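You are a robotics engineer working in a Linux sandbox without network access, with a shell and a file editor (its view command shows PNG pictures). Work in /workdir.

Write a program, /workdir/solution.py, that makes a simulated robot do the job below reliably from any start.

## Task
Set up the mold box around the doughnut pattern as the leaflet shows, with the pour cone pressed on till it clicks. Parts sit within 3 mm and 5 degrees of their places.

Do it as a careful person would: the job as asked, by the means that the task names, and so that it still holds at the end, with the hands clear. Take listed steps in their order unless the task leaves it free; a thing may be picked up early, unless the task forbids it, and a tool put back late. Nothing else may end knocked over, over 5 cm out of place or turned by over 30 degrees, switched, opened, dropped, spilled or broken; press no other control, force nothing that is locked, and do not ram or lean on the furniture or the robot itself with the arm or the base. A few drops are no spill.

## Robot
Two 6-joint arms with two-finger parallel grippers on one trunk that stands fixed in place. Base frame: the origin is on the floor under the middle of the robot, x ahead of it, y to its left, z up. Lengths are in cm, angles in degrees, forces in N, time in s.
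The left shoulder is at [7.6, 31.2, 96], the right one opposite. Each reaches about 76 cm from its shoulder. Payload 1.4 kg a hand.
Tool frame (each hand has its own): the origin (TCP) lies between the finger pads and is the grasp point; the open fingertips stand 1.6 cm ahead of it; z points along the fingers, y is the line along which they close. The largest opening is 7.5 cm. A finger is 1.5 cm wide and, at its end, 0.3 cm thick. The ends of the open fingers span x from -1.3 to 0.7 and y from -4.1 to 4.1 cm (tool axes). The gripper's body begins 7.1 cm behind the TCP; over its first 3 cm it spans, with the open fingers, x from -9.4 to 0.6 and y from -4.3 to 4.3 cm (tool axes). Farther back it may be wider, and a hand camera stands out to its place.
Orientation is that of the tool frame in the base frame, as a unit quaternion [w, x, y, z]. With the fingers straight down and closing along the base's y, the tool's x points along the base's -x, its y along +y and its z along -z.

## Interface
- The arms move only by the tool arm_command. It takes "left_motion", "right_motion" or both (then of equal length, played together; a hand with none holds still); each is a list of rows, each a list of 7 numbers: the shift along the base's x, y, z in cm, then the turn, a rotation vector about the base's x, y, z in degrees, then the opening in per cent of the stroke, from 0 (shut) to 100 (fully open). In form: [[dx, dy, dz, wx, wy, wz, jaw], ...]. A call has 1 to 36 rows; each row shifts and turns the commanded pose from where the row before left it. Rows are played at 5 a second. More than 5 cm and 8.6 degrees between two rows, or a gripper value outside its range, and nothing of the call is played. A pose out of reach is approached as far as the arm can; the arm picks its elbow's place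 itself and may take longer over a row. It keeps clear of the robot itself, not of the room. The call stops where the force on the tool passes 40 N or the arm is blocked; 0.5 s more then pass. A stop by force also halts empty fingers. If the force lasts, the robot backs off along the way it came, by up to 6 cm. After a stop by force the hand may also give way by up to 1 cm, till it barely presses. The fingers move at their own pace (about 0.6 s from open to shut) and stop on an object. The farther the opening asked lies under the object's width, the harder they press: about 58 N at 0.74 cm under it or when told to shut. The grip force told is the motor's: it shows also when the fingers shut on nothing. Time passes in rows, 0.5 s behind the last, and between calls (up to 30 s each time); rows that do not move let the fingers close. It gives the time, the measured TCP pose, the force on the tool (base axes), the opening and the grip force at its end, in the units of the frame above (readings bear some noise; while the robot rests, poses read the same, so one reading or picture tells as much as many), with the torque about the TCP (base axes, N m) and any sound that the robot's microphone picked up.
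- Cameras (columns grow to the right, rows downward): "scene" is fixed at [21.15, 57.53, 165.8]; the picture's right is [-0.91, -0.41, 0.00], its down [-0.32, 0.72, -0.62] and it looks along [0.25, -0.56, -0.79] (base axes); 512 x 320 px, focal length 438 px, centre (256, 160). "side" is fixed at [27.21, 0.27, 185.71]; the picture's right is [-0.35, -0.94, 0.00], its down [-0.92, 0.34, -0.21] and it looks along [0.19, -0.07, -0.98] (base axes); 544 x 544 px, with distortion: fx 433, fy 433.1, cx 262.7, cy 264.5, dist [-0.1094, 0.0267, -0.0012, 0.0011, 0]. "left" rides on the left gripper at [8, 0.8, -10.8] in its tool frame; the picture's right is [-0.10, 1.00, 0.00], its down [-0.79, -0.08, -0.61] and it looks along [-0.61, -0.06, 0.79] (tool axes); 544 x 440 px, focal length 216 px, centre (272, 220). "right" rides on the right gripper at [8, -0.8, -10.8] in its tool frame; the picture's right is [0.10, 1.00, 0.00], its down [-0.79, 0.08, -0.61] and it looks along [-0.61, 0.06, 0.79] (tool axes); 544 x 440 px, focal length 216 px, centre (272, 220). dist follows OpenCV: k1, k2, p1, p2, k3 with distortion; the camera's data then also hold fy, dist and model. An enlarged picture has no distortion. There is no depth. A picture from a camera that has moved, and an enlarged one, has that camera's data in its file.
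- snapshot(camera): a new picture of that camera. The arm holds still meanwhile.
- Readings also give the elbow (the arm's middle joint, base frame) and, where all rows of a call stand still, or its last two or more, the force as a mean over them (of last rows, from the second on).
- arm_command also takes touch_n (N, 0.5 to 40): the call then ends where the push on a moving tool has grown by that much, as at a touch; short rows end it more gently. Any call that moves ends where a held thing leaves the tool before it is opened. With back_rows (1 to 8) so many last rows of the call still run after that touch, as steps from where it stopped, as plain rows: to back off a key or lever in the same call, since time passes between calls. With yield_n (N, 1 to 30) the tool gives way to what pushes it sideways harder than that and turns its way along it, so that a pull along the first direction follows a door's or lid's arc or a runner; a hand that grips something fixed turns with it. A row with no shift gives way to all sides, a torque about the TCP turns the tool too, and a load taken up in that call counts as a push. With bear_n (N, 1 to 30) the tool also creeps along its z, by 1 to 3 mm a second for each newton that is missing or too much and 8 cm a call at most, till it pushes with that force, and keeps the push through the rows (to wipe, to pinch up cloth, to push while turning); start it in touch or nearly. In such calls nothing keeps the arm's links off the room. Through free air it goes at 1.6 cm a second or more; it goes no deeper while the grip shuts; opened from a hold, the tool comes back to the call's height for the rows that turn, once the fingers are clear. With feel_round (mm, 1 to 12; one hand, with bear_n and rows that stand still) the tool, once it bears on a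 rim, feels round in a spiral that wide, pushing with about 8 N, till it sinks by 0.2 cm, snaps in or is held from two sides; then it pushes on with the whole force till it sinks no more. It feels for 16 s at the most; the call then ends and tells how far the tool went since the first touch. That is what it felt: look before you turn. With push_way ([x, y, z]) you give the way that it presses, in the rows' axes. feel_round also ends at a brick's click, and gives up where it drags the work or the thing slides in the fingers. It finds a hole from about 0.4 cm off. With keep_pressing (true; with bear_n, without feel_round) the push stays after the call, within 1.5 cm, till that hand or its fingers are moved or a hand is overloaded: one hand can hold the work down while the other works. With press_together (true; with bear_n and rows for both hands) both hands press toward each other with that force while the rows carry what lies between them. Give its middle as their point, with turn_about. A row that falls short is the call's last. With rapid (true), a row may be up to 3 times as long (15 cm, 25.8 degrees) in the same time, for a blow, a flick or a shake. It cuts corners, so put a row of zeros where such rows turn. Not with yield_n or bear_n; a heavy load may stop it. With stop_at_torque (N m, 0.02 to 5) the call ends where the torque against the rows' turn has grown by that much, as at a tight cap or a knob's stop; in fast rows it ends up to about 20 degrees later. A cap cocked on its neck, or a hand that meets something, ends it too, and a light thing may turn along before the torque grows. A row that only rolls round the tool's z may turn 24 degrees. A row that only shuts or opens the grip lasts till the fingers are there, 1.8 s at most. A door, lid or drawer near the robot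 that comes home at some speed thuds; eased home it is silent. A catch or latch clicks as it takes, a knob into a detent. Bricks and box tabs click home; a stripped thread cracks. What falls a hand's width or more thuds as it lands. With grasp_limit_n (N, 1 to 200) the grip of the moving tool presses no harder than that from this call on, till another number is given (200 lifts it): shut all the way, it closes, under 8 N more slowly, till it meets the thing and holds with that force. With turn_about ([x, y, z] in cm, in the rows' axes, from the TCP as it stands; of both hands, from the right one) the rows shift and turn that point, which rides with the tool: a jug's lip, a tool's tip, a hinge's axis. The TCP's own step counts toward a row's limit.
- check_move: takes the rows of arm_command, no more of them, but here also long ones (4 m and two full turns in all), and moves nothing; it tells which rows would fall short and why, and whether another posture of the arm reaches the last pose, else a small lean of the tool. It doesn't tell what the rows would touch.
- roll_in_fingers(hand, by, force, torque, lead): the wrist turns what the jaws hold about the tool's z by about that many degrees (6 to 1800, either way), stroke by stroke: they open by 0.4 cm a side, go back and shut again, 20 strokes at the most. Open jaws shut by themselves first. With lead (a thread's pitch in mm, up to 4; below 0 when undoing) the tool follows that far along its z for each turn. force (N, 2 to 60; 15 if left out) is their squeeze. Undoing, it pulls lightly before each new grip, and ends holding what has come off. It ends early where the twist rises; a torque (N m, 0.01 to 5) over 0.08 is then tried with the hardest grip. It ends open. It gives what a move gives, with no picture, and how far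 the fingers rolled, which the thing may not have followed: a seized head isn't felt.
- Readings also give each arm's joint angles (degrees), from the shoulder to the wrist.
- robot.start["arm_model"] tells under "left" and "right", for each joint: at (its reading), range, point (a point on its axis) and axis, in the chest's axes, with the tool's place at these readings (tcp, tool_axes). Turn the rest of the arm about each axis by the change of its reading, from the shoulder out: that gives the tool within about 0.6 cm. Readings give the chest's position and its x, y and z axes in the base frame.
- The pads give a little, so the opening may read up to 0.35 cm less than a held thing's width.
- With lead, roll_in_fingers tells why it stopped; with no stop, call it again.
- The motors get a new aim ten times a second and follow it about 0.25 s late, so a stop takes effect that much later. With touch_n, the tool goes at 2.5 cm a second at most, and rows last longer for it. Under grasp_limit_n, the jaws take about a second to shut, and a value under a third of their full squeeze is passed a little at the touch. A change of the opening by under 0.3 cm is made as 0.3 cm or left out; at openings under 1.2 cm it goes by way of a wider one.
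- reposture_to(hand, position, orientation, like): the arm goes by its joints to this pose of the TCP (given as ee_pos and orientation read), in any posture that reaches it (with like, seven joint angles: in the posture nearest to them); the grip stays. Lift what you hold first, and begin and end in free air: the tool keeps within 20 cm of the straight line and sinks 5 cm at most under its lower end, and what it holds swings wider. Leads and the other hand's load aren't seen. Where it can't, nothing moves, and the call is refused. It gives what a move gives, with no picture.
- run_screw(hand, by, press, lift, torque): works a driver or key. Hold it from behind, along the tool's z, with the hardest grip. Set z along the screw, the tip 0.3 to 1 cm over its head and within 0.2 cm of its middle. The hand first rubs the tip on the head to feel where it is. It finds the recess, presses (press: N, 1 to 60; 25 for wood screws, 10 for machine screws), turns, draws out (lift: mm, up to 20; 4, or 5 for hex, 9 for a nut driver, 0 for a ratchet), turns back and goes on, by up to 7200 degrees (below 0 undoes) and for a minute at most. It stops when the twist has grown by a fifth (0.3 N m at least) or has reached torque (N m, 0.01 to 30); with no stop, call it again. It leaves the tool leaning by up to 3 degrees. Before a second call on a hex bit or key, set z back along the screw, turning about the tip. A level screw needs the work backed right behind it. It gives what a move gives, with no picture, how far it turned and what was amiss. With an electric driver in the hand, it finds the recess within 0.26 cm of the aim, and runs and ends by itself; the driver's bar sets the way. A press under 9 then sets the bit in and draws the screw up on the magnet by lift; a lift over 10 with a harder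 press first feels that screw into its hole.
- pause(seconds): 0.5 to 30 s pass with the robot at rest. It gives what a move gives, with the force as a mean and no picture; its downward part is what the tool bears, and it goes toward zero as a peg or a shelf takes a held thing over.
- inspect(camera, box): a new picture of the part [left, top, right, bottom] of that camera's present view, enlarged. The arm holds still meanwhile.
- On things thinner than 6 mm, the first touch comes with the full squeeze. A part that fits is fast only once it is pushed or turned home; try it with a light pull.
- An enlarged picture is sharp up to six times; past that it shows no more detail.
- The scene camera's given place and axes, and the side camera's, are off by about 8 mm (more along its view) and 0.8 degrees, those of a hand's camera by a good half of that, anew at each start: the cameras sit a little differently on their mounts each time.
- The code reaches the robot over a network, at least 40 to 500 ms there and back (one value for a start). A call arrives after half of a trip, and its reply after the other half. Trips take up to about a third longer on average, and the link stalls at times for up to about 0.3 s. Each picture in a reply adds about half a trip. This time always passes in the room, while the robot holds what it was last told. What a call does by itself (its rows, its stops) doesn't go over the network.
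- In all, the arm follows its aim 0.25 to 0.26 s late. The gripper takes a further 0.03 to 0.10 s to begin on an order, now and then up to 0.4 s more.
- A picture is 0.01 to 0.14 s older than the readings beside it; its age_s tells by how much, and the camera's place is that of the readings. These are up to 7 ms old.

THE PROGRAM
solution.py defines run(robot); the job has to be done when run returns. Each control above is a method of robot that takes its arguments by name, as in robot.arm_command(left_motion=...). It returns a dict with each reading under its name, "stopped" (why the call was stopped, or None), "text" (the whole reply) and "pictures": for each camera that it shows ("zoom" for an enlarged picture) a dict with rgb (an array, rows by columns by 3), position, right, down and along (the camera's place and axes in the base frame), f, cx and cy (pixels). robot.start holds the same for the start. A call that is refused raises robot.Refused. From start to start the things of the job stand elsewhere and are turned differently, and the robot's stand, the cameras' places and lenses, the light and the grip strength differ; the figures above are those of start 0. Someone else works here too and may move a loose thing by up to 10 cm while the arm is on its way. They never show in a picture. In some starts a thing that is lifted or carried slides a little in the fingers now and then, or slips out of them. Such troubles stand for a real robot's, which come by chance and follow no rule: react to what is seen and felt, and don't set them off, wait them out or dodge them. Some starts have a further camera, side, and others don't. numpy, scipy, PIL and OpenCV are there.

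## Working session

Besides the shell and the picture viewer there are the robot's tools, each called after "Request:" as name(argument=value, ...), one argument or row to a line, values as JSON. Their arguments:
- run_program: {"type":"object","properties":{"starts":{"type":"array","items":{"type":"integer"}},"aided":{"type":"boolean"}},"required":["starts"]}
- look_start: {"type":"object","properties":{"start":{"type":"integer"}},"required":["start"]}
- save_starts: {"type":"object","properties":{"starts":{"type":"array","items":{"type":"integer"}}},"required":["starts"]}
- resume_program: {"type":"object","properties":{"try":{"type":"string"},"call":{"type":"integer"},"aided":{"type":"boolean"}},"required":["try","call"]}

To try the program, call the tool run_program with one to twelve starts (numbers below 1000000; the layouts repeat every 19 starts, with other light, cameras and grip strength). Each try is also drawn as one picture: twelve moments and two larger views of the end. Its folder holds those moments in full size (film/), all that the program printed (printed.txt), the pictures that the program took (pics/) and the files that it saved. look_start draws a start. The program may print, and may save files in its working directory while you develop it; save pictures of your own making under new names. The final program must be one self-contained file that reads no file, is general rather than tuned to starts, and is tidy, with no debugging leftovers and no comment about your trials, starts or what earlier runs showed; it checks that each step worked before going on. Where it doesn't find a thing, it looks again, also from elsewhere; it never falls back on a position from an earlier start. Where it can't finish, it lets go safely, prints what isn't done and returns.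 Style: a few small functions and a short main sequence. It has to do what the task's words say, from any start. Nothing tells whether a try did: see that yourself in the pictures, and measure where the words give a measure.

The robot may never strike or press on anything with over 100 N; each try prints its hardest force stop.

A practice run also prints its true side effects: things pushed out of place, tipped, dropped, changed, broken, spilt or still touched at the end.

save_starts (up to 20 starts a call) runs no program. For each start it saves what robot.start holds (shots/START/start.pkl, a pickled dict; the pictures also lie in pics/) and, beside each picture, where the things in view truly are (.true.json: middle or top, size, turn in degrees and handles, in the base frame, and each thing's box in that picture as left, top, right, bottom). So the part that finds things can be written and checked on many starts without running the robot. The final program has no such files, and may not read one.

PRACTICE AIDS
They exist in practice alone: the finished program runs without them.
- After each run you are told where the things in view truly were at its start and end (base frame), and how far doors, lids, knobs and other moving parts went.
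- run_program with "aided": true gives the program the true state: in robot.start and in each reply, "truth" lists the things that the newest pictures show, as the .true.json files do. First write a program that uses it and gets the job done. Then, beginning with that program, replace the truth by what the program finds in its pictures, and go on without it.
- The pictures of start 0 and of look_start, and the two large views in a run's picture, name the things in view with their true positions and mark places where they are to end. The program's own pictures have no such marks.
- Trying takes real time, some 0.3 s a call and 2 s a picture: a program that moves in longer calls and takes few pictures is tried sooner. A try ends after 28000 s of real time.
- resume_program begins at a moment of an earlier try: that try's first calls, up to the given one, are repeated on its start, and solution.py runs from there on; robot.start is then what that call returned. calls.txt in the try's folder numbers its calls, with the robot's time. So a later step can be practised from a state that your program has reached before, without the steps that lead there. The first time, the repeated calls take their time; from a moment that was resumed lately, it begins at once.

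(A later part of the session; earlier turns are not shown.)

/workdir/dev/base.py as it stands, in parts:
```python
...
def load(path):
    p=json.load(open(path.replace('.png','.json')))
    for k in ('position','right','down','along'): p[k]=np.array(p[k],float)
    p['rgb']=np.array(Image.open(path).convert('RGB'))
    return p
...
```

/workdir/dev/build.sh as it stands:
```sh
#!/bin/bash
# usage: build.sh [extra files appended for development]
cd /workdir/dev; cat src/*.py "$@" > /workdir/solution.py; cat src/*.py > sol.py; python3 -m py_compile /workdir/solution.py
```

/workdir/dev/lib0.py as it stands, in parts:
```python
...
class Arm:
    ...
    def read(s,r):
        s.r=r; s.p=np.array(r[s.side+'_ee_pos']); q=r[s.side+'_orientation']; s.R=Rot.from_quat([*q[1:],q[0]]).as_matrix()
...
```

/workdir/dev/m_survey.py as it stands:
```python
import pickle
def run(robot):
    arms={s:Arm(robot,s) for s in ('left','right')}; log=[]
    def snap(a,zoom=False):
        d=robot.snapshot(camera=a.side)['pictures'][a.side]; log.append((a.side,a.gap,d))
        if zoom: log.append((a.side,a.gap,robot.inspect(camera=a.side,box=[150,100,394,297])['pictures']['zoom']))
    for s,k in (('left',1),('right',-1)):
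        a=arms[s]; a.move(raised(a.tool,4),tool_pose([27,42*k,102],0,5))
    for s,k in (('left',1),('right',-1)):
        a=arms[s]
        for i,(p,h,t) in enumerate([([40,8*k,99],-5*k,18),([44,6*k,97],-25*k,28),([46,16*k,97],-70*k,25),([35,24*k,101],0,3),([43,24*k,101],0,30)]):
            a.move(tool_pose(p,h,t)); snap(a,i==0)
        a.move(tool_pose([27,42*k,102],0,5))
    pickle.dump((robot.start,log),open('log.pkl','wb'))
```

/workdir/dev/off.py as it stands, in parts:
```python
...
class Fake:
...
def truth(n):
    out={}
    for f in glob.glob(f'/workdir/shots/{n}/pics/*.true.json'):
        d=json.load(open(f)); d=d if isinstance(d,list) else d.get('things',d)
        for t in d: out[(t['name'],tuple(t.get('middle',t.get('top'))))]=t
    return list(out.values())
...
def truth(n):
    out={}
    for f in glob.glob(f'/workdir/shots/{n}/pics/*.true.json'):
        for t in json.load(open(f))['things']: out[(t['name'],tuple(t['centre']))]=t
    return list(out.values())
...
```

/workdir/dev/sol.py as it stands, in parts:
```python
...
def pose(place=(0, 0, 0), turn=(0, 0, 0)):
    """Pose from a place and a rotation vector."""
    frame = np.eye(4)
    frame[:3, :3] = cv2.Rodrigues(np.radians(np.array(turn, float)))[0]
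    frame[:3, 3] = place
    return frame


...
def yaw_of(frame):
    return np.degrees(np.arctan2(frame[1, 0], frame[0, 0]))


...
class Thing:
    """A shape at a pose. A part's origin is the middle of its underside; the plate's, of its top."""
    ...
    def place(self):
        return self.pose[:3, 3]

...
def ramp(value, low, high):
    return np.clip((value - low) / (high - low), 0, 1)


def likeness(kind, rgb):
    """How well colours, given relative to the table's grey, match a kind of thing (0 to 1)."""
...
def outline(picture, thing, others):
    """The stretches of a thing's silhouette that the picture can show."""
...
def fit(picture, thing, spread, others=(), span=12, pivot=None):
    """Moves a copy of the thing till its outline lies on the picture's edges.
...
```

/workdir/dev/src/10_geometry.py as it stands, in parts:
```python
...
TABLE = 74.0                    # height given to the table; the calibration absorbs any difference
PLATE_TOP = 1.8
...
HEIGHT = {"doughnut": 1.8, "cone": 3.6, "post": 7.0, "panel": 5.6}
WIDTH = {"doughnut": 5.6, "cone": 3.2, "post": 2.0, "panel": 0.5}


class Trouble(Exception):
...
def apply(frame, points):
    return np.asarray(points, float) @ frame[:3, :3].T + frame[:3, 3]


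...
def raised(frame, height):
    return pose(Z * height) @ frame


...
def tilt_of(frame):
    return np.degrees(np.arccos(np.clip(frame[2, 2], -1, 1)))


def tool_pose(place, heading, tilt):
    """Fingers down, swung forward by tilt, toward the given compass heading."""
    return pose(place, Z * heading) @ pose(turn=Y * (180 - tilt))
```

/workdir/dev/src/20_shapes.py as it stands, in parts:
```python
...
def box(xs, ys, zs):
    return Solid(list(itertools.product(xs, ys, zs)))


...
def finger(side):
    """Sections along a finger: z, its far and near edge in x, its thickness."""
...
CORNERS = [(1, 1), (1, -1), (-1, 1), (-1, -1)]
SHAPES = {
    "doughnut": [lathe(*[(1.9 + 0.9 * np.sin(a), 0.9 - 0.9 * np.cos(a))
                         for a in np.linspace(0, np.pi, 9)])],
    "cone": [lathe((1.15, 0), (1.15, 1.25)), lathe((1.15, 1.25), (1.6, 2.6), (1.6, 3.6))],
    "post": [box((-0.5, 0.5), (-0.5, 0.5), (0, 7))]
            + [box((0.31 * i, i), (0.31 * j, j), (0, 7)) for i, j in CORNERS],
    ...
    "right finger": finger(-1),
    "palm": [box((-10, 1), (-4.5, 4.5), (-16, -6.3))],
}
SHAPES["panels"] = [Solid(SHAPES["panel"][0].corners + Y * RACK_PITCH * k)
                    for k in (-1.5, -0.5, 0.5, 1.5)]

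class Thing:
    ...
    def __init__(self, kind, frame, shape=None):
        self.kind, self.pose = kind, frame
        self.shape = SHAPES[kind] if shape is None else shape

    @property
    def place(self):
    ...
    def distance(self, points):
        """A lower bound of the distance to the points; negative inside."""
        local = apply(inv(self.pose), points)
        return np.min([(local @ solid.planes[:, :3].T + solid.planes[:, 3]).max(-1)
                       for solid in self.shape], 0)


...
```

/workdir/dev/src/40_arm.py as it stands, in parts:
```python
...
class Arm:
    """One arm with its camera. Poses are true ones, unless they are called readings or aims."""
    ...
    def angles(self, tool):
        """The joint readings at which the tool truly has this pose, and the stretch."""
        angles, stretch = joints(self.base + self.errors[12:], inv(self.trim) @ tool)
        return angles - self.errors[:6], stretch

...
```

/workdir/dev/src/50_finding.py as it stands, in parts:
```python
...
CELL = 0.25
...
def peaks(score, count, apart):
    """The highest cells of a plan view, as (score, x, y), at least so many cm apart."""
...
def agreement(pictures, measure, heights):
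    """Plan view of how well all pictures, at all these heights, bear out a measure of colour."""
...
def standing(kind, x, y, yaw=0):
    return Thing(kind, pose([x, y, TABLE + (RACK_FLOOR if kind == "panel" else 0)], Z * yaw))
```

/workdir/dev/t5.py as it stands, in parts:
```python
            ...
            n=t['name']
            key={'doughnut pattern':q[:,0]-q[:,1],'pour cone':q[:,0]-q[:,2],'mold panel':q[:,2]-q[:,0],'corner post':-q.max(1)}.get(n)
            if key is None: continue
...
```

View /workdir/pics/a.png

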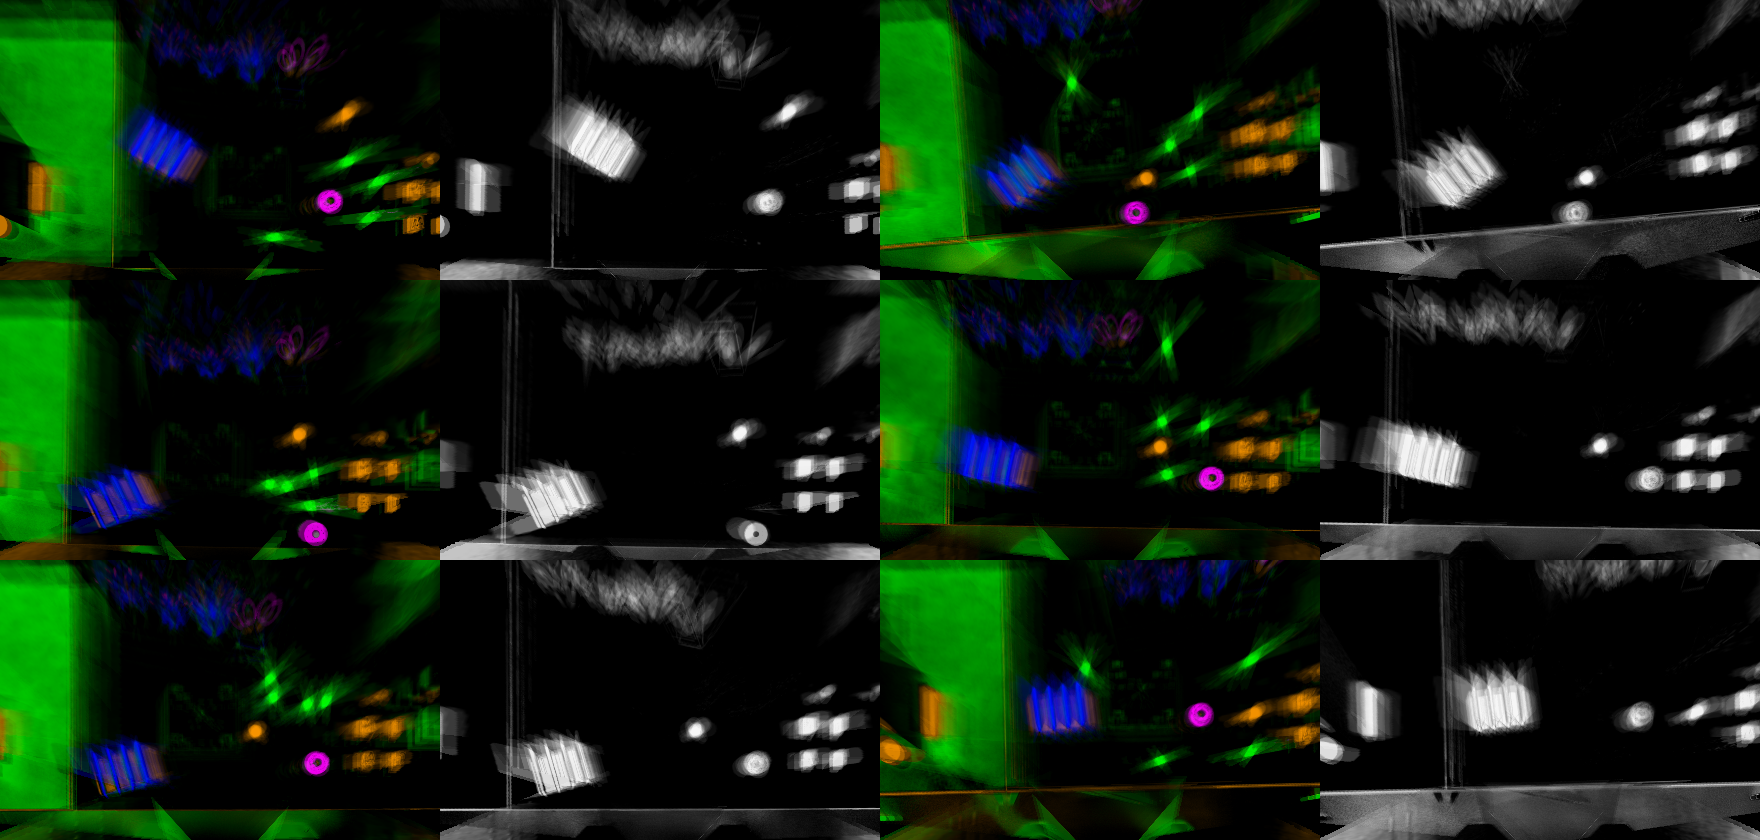

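```bash
cd /workdir/dev; cat >> src/50_finding.py <<'E'


def refit(picture, thing, others, doubt=0.6, yaws=(0,)):
    """The best fit of a thing that stands on the table within about doubt cm of its old place."""
    span = np.clip(2.5 * doubt * picture.focal / norm(thing.place - picture.eye), 5, 48)
    spread = [doubt, doubt, 0.12, 0.5, 0.5, 8 if thing.kind in ("post", "panels") else 2]
    fits = [fit(picture, Thing(thing.kind, thing.pose @ pose(turn=Z * yaw), thing.shape), spread,
                others + picture.hand, span) for yaw in yaws]
    return max(fits, key=lambda found: found.support)


def detect(kind, pictures, known, number):
    """Up to so many things of a kind that stand on the table and show in several pictures."""
    colour, heights, yaws, blur = {"doughnut": ("icing", (1.4,), (0,), 1.5),
                                   "cone": ("cone", (2, 3.4), (0,), 0.7),
                                   "post": ("post", (0.5, 3.5, 6.5), (0, 30, 60), 0.4),
                                   "panels": ("panels", (3, 5.5), range(-80, 90, 20), 3)}[kind]
    score = agreement(pictures, lambda rgb: likeness(colour, rgb), heights)
    score = (cv2.GaussianBlur(score, (0, 0), blur / CELL)
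             - cv2.GaussianBlur(score, (0, 0), (2 * blur + 1.5) / CELL))
    rated = []
    for _, x, y in peaks(score, 3 * number + 2, 2.5 * blur + 1):
        guess = standing(kind, x, y)
        near = sorted(pictures, key=lambda picture: norm(picture.eye - guess.place))
        near = [picture for picture in near if len(outline(picture, guess, picture.hand)[0])
                > 0.6 * len(outline(picture, guess, [])[0]) + 8][:4]
        fits = [refit(picture, guess, known, 0.5 + blur / 4, yaws) for picture in near]
        if len(fits) > 1:
            middle = np.median([found.place for found in fits], 0)
            merits = [found.support * ramp(norm(found.place - middle), 1.5, 0.5) for found in fits]
            rated.append((np.mean(merits), fits[np.argmax(merits)]))
    return sorted(rated, key=lambda pair: -pair[0])
E
sed -i 's/(RACK_FLOOR if kind == "panel" else 0)/(RACK_FLOOR if kind == "panels" else 0)/' src/50_finding.py
cat > t10.py <<'E'
from off import *
C=pickle.load(open('cal.pkl','rb')); ims=[]
N={'doughnut':'doughnut pattern','cone':'pour cone','post':'corner post','panels':'slotted block'}
for n,(plate,pics,_) in C.items():
    T=truth(n); b=[t for t in T if t['name']=='mold base']; 
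    bp={2:(47.8,-9.5),6:(57.8,.5),7:(47.8,5.5),10:(52.8,5.5),13:(52.8,5.5),18:(57.8,-9.5)}[n]
    W=pose([*bp,75.8])@inv(plate.pose)
    for k in N:
        t=time.time(); r=detect(k,pics,[],4 if k=='post' else 1); s=''
        tt=[x for x in T if x['name']==N[k]]
        for m,f in r[:7 if k=='post' else 3]:
            P=W@f.pose; d=[norm(P[:2,3]-x['centre'][:2]) for x in tt]; j=np.argmin(d)
            s+=f' | {m:.2f} d{d[j]:.1f}'+(f" y{(yaw_of(P)-tt[j]['yaw']+45)%90-45:.0f}" if k in('post','panels') and d[j]<2 else '')
        print(n,k,f'{time.time()-t:.1f}s',s)
E
./build.sh m_survey.py; python3 t10.py
```

```text
2 doughnut 0.5s  | 0.89 d0.4 | 0.14 d37.3 | 0.03 d3.2
2 cone 0.4s  | 0.97 d0.3 | 0.27 d25.1
2 post 3.1s  | 0.91 d0.3 y10 | 0.86 d0.4 y4 | 0.85 d0.5 y-5 | 0.84 d0.3 y8 | 0.61 d0.8 y9 | 0.48 d1.4 y3 | 0.47 d1.4 y41Traceback (most recent call last):
  File "/workdir/dev/t10.py", line 12, in <module>
    P=W@f.pose; d=[norm(P[:2,3]-x['centre'][:2]) for x in tt]; j=np.argmin(d)
                                                                 ~~~~~~~~~^^^
    return _wrapfunc(a, 'argmin', axis=axis, out=out, **kwds)
    return _wrapit(obj, method, *args, **kwds)
    result = getattr(arr, method)(*args, **kwds)
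ValueError: attempt to get argmin of an empty sequence
```

```bash
cd /workdir/dev; python3 - <<'E'
s=open('t10.py').read()
s=s.replace("'slotted block'","'mold panel'").replace("        for m,f in r","        if k=='panels': tt=[dict(centre=np.mean([x['centre'] for x in tt],0),yaw=tt[0]['yaw'])]\n        for m,f in r")
open('t10.py','w').write(s)
E
python3 t10.py
```

```text
2 doughnut 0.4s  | 0.89 d0.4 | 0.14 d37.3 | 0.03 d3.2
2 cone 0.4s  | 0.97 d0.3 | 0.27 d25.1
2 post 3.0s  | 0.91 d0.3 y10 | 0.86 d0.4 y4 | 0.85 d0.5 y-5 | 0.84 d0.3 y8 | 0.61 d0.8 y9 | 0.48 d1.4 y3 | 0.47 d1.4 y41
2 panels 6.0s  | 0.80 d0.4 y0 | 0.39 d7.3 | 0.36 d7.4
6 doughnut 0.3s  | 0.83 d0.1 | 0.08 d54.2 | 0.05 d53.0
6 cone 0.5s  | 0.97 d0.1 | 0.47 d35.4 | 0.43 d29.2
6 post 2.7s  | 0.94 d0.6 y-10 | 0.85 d0.4 y-7 | 0.84 d0.1 y3 | 0.82 d0.3 y-1 | 0.49 d1.4 y-8 | 0.46 d1.4 y21 | 0.45 d1.8 y9
6 panels 7.1s  | 0.67 d0.1 y-0 | 0.31 d7.1 | 0.13 d5.8
7 doughnut 0.4s  | 0.94 d0.4 | 0.22 d48.0 | 0.08 d48.6
7 cone 0.5s  | 1.00 d0.1 | 0.50 d24.5 | 0.46 d17.9
7 post 3.1s  | 0.85 d0.2 y-2 | 0.83 d0.1 y-0 | 0.80 d0.4 y5 | 0.70 d0.1 y2 | 0.58 d0.4 y4 | 0.50 d0.9 y-21 | 0.39 d0.7 y18
7 panels 5.5s  | 0.55 d0.3 y-1 | 0.06 d6.1 | 0.05 d49.4
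10 doughnut 0.4s  | 0.94 d0.1 | 0.07 d49.8 | 0.03 d45.1
10 cone 0.6s  | 0.98 d0.1 | 0.45 d29.5 | 0.41 d28.8
10 post 3.4s  | 0.92 d0.3 y-2 | 0.85 d0.2 y-3 | 0.82 d0.3 y-2 | 0.79 d0.4 y-8 | 0.67 d0.1 y-7 | 0.58 d0.3 y-7 | 0.53 d1.1 y-7
10 panels 5.5s  | 0.58 d0.3 y-0 | 0.25 d3.9 | 0.05 d36.3
13 doughnut 0.4s  | 0.99 d0.3 | 0.04 d55.7 | 0.02 d39.6
13 cone 0.6s  | 0.98 d0.2 | 0.55 d35.7 | 0.42 d28.5
13 post 3.3s  | 0.95 d0.5 y1 | 0.88 d0.2 y2 | 0.79 d0.3 y12 | 0.75 d0.3 y-6 | 0.57 d0.4 y1 | 0.45 d1.5 y40 | 0.44 d0.6 y-13
13 panels 5.1s  | 0.79 d0.1 y-0 | 0.12 d43.9 | 0.09 d42.5
18 doughnut 0.3s  | 0.93 d0.2 | 0.09 d42.1 | 0.08 d36.2
18 cone 0.5s  | 0.99 d0.4 | 0.42 d13.3 | 0.38 d11.7
18 post 2.6s  | 0.93 d0.4 y3 | 0.93 d0.3 y-10 | 0.91 d0.1 y-5 | 0.79 d0.3 y-14 | 0.63 d1.3 y16 | 0.54 d0.3 y-7 | 0.53 d0.8 y22
18 panels 6.5s  | 0.75 d0.2 y0 | 0.22 d7.1 | 0.07 d54.0
```

```bash
cd /workdir/dev; python3 - <<'E'
from off import *
for n in range(19):
    T=truth(n); 
    names={}
    for t in T: names.setdefault(t['name'],[]).append(t)
    b=names.get('mold base'); 
    P=names['mold panel']
    print(n,'base',b and (b[0]['centre'],b[0]['yaw']),'rack',np.mean([p['centre'] for p in P],0)[:2],P[0]['yaw'],len(P),'posts',[tuple(p['centre'][:2]) for p in names['corner post']], 'A',[t['centre'][:2] for t in names.get('letter a block',[])])
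print(names.keys())
E
grep -i -m3 "base" /workdir/runs/007_start2/*.txt | cut -c1-300; ls /workdir/runs/007_start2
```

```text
0 base None rack [57.5  28.85] -23.0 4 posts [(49.6, 17.4), (66.3, 2.7), (55.7, -13.7), (45.2, -13.8)] A [[41.8, -36.0]]
1 base ([47.8, 0.5, 76.5], -90.0) rack [56.7  19.25] 6.0 4 posts [(55.5, -11.6), (46.8, 13.9), (48.4, -33.2), (33.9, -27.9)] A [[36.8, -41.0]]
2 base None rack [55.08 12.93] -30.0 4 posts [(51.9, -33.7), (37.6, -38.8), (32.7, -15.4), (46.7, -41.2)] A [[36.8, -51.0]]
3 base None rack [52.8  22.15] 12.0 4 posts [(36.5, -12.5), (50.8, -23.2), (44.3, -13.5), (50.4, -31.8)] A [[36.8, -41.0]]
4 base ([47.8, -9.5, 76.5], -90.0) rack [55.15 11.75] -15.0 4 posts [(34.9, -34.7), (60.4, -15.1), (28.8, -11.1), (49.7, -40.7)] A []
5 base None rack [57.58 21.15] -14.0 4 posts [(57.3, -29.2), (60.7, -3.4), (44.5, -26.1), (46.2, -12.4)] A [[36.8, -41.0]]
6 base None rack [48.9  19.45] 33.0 4 posts [(70.8, 4.4), (60.3, -26.2), (46.0, -23.0), (52.9, -18.6)] A [[46.8, -41.0]]
7 base ([47.8, 5.5, 76.5], -90.0) rack [36.33 26.2 ] 27.0 4 posts [(39.9, -16.7), (35.2, -22.4), (43.3, -23.1), (40.5, -12.4)] A [[36.8, -36.0]]
8 base None rack [42.97 24.45] -22.0 4 posts [(52.7, 21.4), (38.7, -14.9), (61.1, -10.7), (61.0, -22.4)] A [[41.8, -36.0]]
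9 base ([47.8, 5.5, 76.5], -90.0) rack [41.2 25.5] 3.0 4 posts [(47.0, -22.5), (40.0, -13.2), (48.7, -15.6), (68.2, -15.6)] A [[36.8, -36.0]]
10 base ([52.8, 5.5, 76.5], -90.0) rack [45.7  28.12] -11.0 4 posts [(42.8, -16.0), (55.2, -25.2), (56.0, -14.7), (74.8, -15.6)] A [[41.8, -36.0]]
11 base ([47.8, 10.5, 76.5], -90.0) rack [38.4 34. ] -25.0 4 posts [(65.9, -22.1), (48.3, -15.6), (60.8, 18.0), (47.4, -20.6)] A [[36.8, -31.0]]
12 base ([47.8, 0.5, 76.5], -90.0) rack [54.85 18.88] -27.0 4 posts [(41.5, -18.9), (47.7, -17.8), (54.2, -24.2), (33.5, -18.8)] A [[36.8, -41.0]]
13 base ([52.8, 5.5, 76.5], -90.0) rack [39.75 26.  ] 16.0 4 posts [(62.0, -11.6), (55.6, -20.9), (56.2, -25.3), (57.3, -12.3)] A [[41.8, -36.0]]
14 base None rack [44.7  24.27] -6.0 4 posts [(41.1, -31.6), (57.7, -8.8), (49.1, -9.8), (50.8, -23.8)] A [[41.8, -36.0]]
15 base None rack [52.05 33.95] -36.0 4 posts [(67.5, 9.5), (48.3, -11.1), (34.7, -10.6), (47.8, -4.2)] A [[41.8, -31.0]]
16 base ([47.8, 0.5, 76.5], -90.0) rack [56.85 20.57] 11.0 4 posts [(54.3, -29.4), (55.1, -19.3), (40.0, -13.2), (42.3, -27.7)] A []
17 base None rack [51.75 25.85] 29.0 4 posts [(66.6, 2.5), (63.0, 17.6), (43.2, -15.4), (40.1, -21.3)] A [[41.8, -36.0]]
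18 base None rack [54.7 11.5] 6.0 4 posts [(40.4, -13.7), (42.2, -36.2), (64.0, 4.5), (65.2, -37.3)] A [[46.8, -51.0]]
dict_keys(['doughnut pattern', 'corner post', 'mold panel', 'pour cone', 'display sign', 'tube lid', 'letter a block', 'letter c block', 'sign rest'])
calls.txt
film
film.png
log.pkl
pics
printed.txt
solution.py
```

```bash
cd /workdir/dev; cat > src/60_planning.py <<'E'
# ---------------------------------------------------------------- planning grasps

def surface(shape, spacing):
    """Points that cover a shape: its solids' corners, and points on the lines between them."""
    points = []
    for solid in shape:
        corners = solid.corners[::max(1, len(solid.corners) // 16)]
        for a, b in itertools.combinations(corners, 2):
            points += list(np.linspace(a, b, int(norm(a - b) / spacing) + 2))
    points = np.array(points)
    return points[np.unique(np.rint(points / spacing), axis=0, return_index=True)[1]]


FINGER_POINTS = np.vstack([surface(finger(1)[:2], 0.45), surface(finger(1)[2:], 0.9)])
BODY_POINTS = np.vstack([surface(SHAPES["palm"], 1.4), surface(SHAPES["camera"], 0.8)])


def hand_points(opening):
    left = FINGER_POINTS + Y * opening / 2
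    return np.vstack([left, left * [1, -1, 1], BODY_POINTS])


def clearance(points, obstacles):
    points = points[points[:, 2] < max(points[:, 2].min() + 0.1, TABLE + 10)]
    gaps = [points[:, 2].min() - TABLE + 0.4, 2]
    for thing in obstacles:
        near = points[norm(points[:, :2] - thing.place[:2], axis=1) < thing.radius + 2]
        if len(near):
            gaps.append(thing.distance(near).min())
    return min(gaps)


def grips(kind):
    """Ways to hold a part: (cost, tool pose in the part's frame)."""
    height, bite = {"doughnut": (1.0, 1.15), "cone": (2.9, 0.6),
                    "post": (5.4, 0.3), "panel": (4.4, 0.3)}[kind]
    for tilt in range(10, 70, 5):
        for along in ((-3.6, -2.4, -1.2, 0, 1.2) if kind == "panel" else (0,)):
            cost = abs(tilt - 20) / (20 if kind == "cone" else 50) + abs(along) / 6
            yield cost, tool_pose([along, 0, height], 0, tilt) @ pose(-Z * bite)


def turned(kind, frame):
    """The poses of a part that can't be told apart from this one."""
    step = {"post": 90, "panel": 180}.get(kind, 15)
    return [frame @ pose(turn=Z * angle) for angle in range(0, 360, step)]


def best_stance(arm, frames, grip, opening, obstacles):
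    """The pose among these in which the arm holds the part most comfortably, and the cost."""
    rated = [(np.inf, None)]
    for frame in frames:
        tool = frame @ grip
        if (tool[:2, 0] @ (tool[:2, 3] - arm.base[:2])) > 0.3 * norm(tool[:2, 3] - arm.base[:2]):
            continue
        slack = min(arm.slack(tool), arm.slack(raised(tool, 4)))
        if slack > 0.2:
            room = clearance(apply(tool, hand_points(opening)), obstacles)
            if room > 0.1:
                twist = np.abs(arm.angles(tool)[0][4:]).sum() / 200
                rated.append((twist + 1.5 * ramp(slack, 3, 0) ** 2 + 3 * ramp(room, 1.3, 0) ** 2,
                              frame))
    return min(rated, key=lambda pair: pair[0])


def best_transfer(arms, kind, start, goals, obstacles):
    """The cheapest (cost, arm, grip, start pose, goal pose) that takes a part to one of the goals."""
    rated = [(np.inf, None, None, None, None)]
    for arm, (cost, grip) in itertools.product(arms, grips(kind)):
        taking, source = best_stance(arm, turned(kind, start), grip, OPENING[kind], obstacles)
        if cost + taking < min(plan[0] for plan in rated):
            setting, goal = best_stance(arm, goals, grip, WIDTH[kind] + 0.8, obstacles)
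            rated.append((cost + taking + setting, arm, grip, source, goal))
    return min(rated, key=lambda plan: plan[0])
E
python3 - <<'E'
s=open('src/20_shapes.py').read()
s=s.replace('''    "palm": [box((-10, 1), (-4.5, 4.5), (-16, -6.3))],
''','''    "palm": [box((-10, 1), (-4.5, 4.5), (-16, -6.3))],
    "camera": [box((7.0, 10.6), (-2.2, 2.2), (-13.5, -10.0)), box((1, 7), (-1.3, 1.3), (-13, -11))],
    "slab": [box((-8.5, 8.5), (-8.5, 8.5), (-PLATE_TOP, 0))],
''')
s=s.replace('''        self.shape = SHAPES[kind] if shape is None else shape
''','''        self.shape = SHAPES[kind] if shape is None else shape
        self.radius = max(np.abs(solid.corners[:, :2]).max() for solid in self.shape) * 1.4
''')
open('src/20_shapes.py','w').write(s)
s=open('src/10_geometry.py').read()
s=s.replace('''"panel": 0.5}
''','''"panel": 0.5}
OPENING = {"doughnut": 7.5, "cone": 5.2, "post": 3.8, "panel": 2.4}
''')
open('src/10_geometry.py','w').write(s)
E
cat >> off.py <<'E'
PLATES={0:(52.8,5.5),1:(47.8,.5),2:(47.8,-9.5),3:(47.8,.5),4:(47.8,-9.5),5:(47.8,.5),6:(57.8,.5),7:(47.8,5.5),8:(52.8,5.5),9:(47.8,5.5),10:(52.8,5.5),11:(47.8,10.5),12:(47.8,.5),13:(52.8,5.5),14:(52.8,5.5),15:(52.8,10.5),16:(47.8,.5),17:(52.8,5.5),18:(57.8,-9.5)}
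def world(n):
    K={'doughnut pattern':'doughnut','pour cone':'cone','corner post':'post','mold panel':'panel'}
    L=[Thing(K[t['name']],pose(np.array(t['centre'])-Z*HEIGHT[K[t['name']]]/2,Z*t['yaw'])) for t in truth(n) if t['name'] in K]
    P=[t for t in L if t.kind=='panel']
    rack=Thing('rack',pose([*np.mean([p.place for p in P],0)[:2],74],Z*yaw_of(P[0].pose)))
    R=Fake(pickle.load(open(f'/workdir/shots/{n}/start.pkl','rb')))
    return pose([*PLATES[n],75.8]),L,rack,[Arm(R,s) for s in('left','right')]
E
cat > t11.py <<'E'
from off import *
import sys
def show(p): 
    if p[1] is None: return 'NONE'
    c,a,g,s,e=p; return f"{a.side[0]}{c:.1f} t{180-tilt_of(g):.0f} a{g[0,3]:.0f} h{yaw_of(s):.0f}>{yaw_of(e):.0f}"
for n in range(19):
    t0=time.time()
    plate,L,rack,arms=world(n); base=[Thing('slab',plate),Thing('pin',plate),rack]; out=[]
    for k,z in (('doughnut',0),('cone',2)):
        t=[x for x in L if x.kind==k]
        if not t: out.append('?'); continue
        t=t[0]; L.remove(t); p=best_transfer(arms,k,t.pose,turned(k,plate@pose(Z*z)),base+L); out.append(show(p)); base.append(Thing(k,plate@pose(Z*z)))
    print(n,PLATES[n],' | '.join(out)); out=[]
    for i,j in CORNERS:
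        g=plate@pose([6*i,6*j,-1.4]); P=[x for x in L if x.kind=='post']
        r=[(best_transfer(arms,'post',t.pose,turned('post',g),base+[x for x in L if x is not t]),t) for t in P]
        p,t=min(r,key=lambda x:x[0][0]); out.append(show(p)); L.remove(t); base.append(Thing('post',g))
    print('     posts',' | '.join(out)); out=[]
    for g in (pose([6,0,0],Z*90),pose([0,-6,0]),pose([0,6,0]),pose([-6,0,0],Z*90)):
        g=plate@g; P=[x for x in L if x.kind=='panel']
        r=[(best_transfer(arms,'panel',t.pose,turned('panel',raised(g,2.5)),base+[x for x in L if x is not t]),t) for t in P]
        p,t=min(r,key=lambda x:x[0][0]); out.append(show(p)); L.remove(t); base.append(Thing('panel',g))
    print('     panels',' | '.join(out),f'{time.time()-t0:.0f}s',flush=True)
E
./build.sh m_survey.py; python3 t11.py
```

```text
0 (52.8, 5.5) r2.7 t30 a-1 h11>30 | l0.5 t25 a-0 h-71>-30
     posts l0.4 t30 a-0 h-23>0 | r0.8 t40 a-0 h11>0 | r0.9 t40 a-0 h31>90 | NONE
     panels l3.0 t60 a-0 h-23>-90 | l0.9 t30 a-0 h-23>0 | l0.4 t20 a-0 h-23>0 | l0.7 t25 a-0 h-23>-90 2s
1 (47.8, 0.5) r2.0 t15 a-0 h22>30 | r0.1 t20 a-0 h-9>30
     posts l0.4 t20 a-0 h-45>0 | r0.3 t25 a-0 h4>0 | r0.3 t20 a-0 h19>90 | r0.3 t20 a-0 h8>0
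     panels l1.6 t45 a-0 h6>-90 | l0.9 t30 a-0 h6>0 | l0.4 t20 a-0 h6>0 | l0.6 t20 a-0 h6>-90 2s
2 (47.8, -9.5) r1.9 t10 a-0 h-0>30 | r0.7 t30 a-0 h-21>30
     posts r0.3 t25 a-0 h-3>0 | r0.2 t20 a-0 h12>0 | r0.4 t20 a-0 h-33>0 | r0.3 t20 a-0 h4>0
     panels l1.9 t60 a-0 h-30>-90 | l2.0 t55 a-0 h-30>0 | l0.7 t25 a-0 h-30>0 | l0.6 t25 a-0 h-30>-90 2s
3 (47.8, 0.5) r2.0 t15 a-0 h-8>30 | r0.0 t20 a-0 h1>30
     posts l0.4 t20 a-0 h-34>0 | r0.5 t25 a-0 h-25>0 | r0.5 t20 a-0 h-1>90 | r0.5 t20 a-0 h47>0
     panels l1.6 t45 a-0 h12>-90 | l0.9 t30 a-0 h12>0 | l0.4 t20 a-0 h12>0 | l0.5 t20 a-0 h12>-90 2s
4 (47.8, -9.5) r1.9 t10 a-0 h-1>30 | r0.1 t20 a-0 h16>30
     posts r0.4 t25 a-0 h25>0 | r0.2 t20 a-0 h-30>0 | r0.4 t20 a-0 h20>0 | r0.4 t30 a-0 h14>0
     panels l2.0 t60 a-0 h-15>-90 | l1.8 t55 a-0 h-15>0 | l0.6 t25 a-0 h-15>0 | l0.5 t25 a-0 h-15>-90 2s
5 (47.8, 0.5) r2.0 t15 a-0 h27>30 | r0.4 t20 a-0 h77>30
     posts l0.5 t35 a-0 h-45>0 | r0.6 t25 a-0 h44>0 | r0.6 t20 a-0 h-38>90 | r1.1 t45 a-0 h61>0
     panels l1.5 t45 a-0 h-14>-90 | l0.7 t30 a-0 h-14>0 | l0.3 t20 a-0 h-14>0 | l0.4 t20 a-0 h-14>-90 2s
6 (57.8, 0.5) l2.9 t35 a-1 h-48>-30 | l0.8 t35 a-0 h-48>-30
     posts l1.3 t55 a-0 h-73>0 | r0.7 t45 a-0 h4>0 | r1.0 t40 a-0 h-23>0 | l2.4 t55 a-0 h-24>0
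     panels NONE | r1.3 t45 a-0 h33>0 | l1.0 t35 a-0 h33>0 | r1.2 t50 a-0 h33>90 2s
7 (47.8, 5.5) r2.3 t20 a-0 h21>45 | r0.3 t25 a-0 h11>45
     posts l0.7 t30 a-0 h-95>0 | r0.4 t30 a-0 h12>0 | l0.5 t30 a-0 h-40>0 | r0.5 t20 a-0 h53>0
     panels l1.5 t40 a-0 h27>-90 | l0.4 t20 a-0 h27>0 | l0.5 t20 a-0 h27>0 | l0.6 t20 a-0 h27>-90 2s
8 (52.8, 5.5) r2.7 t30 a-1 h6>30 | l0.0 t20 a-0 h-50>-30
     posts l0.6 t30 a-0 h-90>0 | r0.8 t40 a-0 h27>0 | l0.5 t20 a-0 h34>0 | r1.0 t35 a-0 h55>0
     panels l2.9 t60 a-0 h-22>-90 | l0.7 t30 a-0 h-22>0 | l0.3 t20 a-0 h-22>0 | l0.5 t20 a-0 h-22>-90 2s
9 (47.8, 5.5) r2.3 t20 a-0 h21>45 | l0.0 t20 a-0 h-53>-30
     posts l0.5 t25 a-0 h-22>0 | r0.5 t30 a-0 h23>0 | r0.8 t30 a-0 h-23>90 | r1.0 t45 a-0 h26>0
     panels l1.1 t40 a-0 h3>-90 | l0.4 t20 a-0 h3>0 | l0.3 t20 a-0 h3>0 | l0.5 t20 a-0 h3>-90 2s
10 (52.8, 5.5) r2.7 t30 a-1 h3>30 | r0.9 t35 a-0 h11>30
     posts l0.9 t40 a-0 h-10>0 | r0.7 t40 a-0 h17>0 | r0.8 t40 a-0 h14>90 | r2.6 t60 a-0 h36>0
     panels l2.7 t60 a-0 h-11>-90 | l0.8 t30 a-0 h-11>0 | l0.3 t20 a-0 h-11>0 | l0.5 t20 a-0 h-11>-90 2s
11 (47.8, 10.5) l1.9 t10 a-0 h-55>-30 | l0.1 t20 a-0 h-29>-30
     posts l0.6 t30 a-0 h19>0 | r0.8 t40 a-0 h22>0 | r1.0 t40 a-0 h53>90 | r0.6 t20 a-0 h-26>0
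     panels l1.2 t30 a-0 h-25>-90 | l0.5 t20 a-0 h-25>0 | l0.4 t20 a-0 h-25>0 | l0.7 t20 a-0 h-25>-90 2s
12 (47.8, 0.5) r2.1 t20 a-0 h11>30 | l0.0 t20 a-0 h-54>-30
     posts l0.5 t30 a-0 h-41>0 | r0.5 t25 a-0 h48>0 | r0.5 t20 a-0 h54>90 | r0.5 t20 a-0 h46>0
     panels l1.5 t40 a-0 h-27>-90 | l0.8 t30 a-0 h-27>0 | l0.4 t20 a-0 h-27>0 | l0.5 t20 a-0 h-27>-90 2s
13 (52.8, 5.5) r2.7 t30 a-1 h6>30 | l0.5 t25 a-0 h-47>-30
     posts l3.3 t60 a-0 h-46>-90 | r0.8 t40 a-0 h6>0 | r1.0 t40 a-0 h42>90 | r0.4 t20 a-0 h-24>0
     panels l3.1 t60 a-0 h16>-90 | l0.8 t30 a-0 h16>0 | l0.4 t20 a-0 h16>0 | l0.6 t20 a-0 h16>-90 2s
14 (52.8, 5.5) l2.1 t20 a-0 h-46>-30 | r1.1 t30 a-0 h-27>30
     posts l0.9 t50 a-0 h-18>0 | r0.9 t40 a-0 h1>0 | r1.0 t40 a-0 h27>90 | r0.5 t20 a-0 h52>0
     panels l2.8 t60 a-0 h-6>-90 | l0.6 t30 a-0 h-6>0 | l0.3 t20 a-0 h-6>0 | l0.4 t20 a-0 h-6>-90 2s
15 (52.8, 10.5) r3.2 t40 a-1 h13>45 | r1.5 t45 a-0 h11>45
     posts l0.2 t25 a-0 h-50>0 | l0.8 t35 a-0 h-83>0 | l0.9 t40 a-0 h-83>0 | l2.9 t45 a-0 h-33>0
     panels l3.4 t60 a-0 h-36>-90 | l0.7 t25 a-0 h-36>0 | l0.5 t20 a-0 h-36>0 | l0.7 t20 a-0 h-36>-90 2s
16 (47.8, 0.5) l2.0 t15 a-0 h-25>-30 | r0.5 t20 a-0 h-61>30
     posts l0.5 t25 a-0 h-82>0 | r0.4 t25 a-0 h31>0 | r0.5 t20 a-0 h40>90 | r0.5 t20 a-0 h45>0
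     panels l1.6 t40 a-0 h11>-90 | l0.9 t30 a-0 h11>0 | l0.4 t20 a-0 h11>0 | l0.6 t25 a-0 h11>-90 2s
17 (52.8, 5.5) r2.8 t30 a-1 h8>30 | r0.9 t35 a-0 h23>30
     posts l0.6 t40 a-0 h-52>0 | l1.0 t45 a-0 h-22>0 | l1.0 t35 a-0 h-52>0 | r5.1 t65 a-0 h67>0
     panels l3.0 t60 a-0 h29>-90 | l0.9 t30 a-0 h29>0 | l0.5 t20 a-0 h29>0 | l0.6 t20 a-0 h29>-90 2s
18 (57.8, -9.5) r2.4 t25 a-0 h8>15 | r0.4 t25 a-0 h-10>15
     posts r0.8 t50 a-0 h22>0 | r0.6 t35 a-0 h8>0 | r0.4 t20 a-0 h-33>0 | NONE
     panels NONE | r1.1 t40 a-0 h6>0 | l1.6 t45 a-0 h6>0 | l1.4 t55 a-0 h6>-90 2s
```

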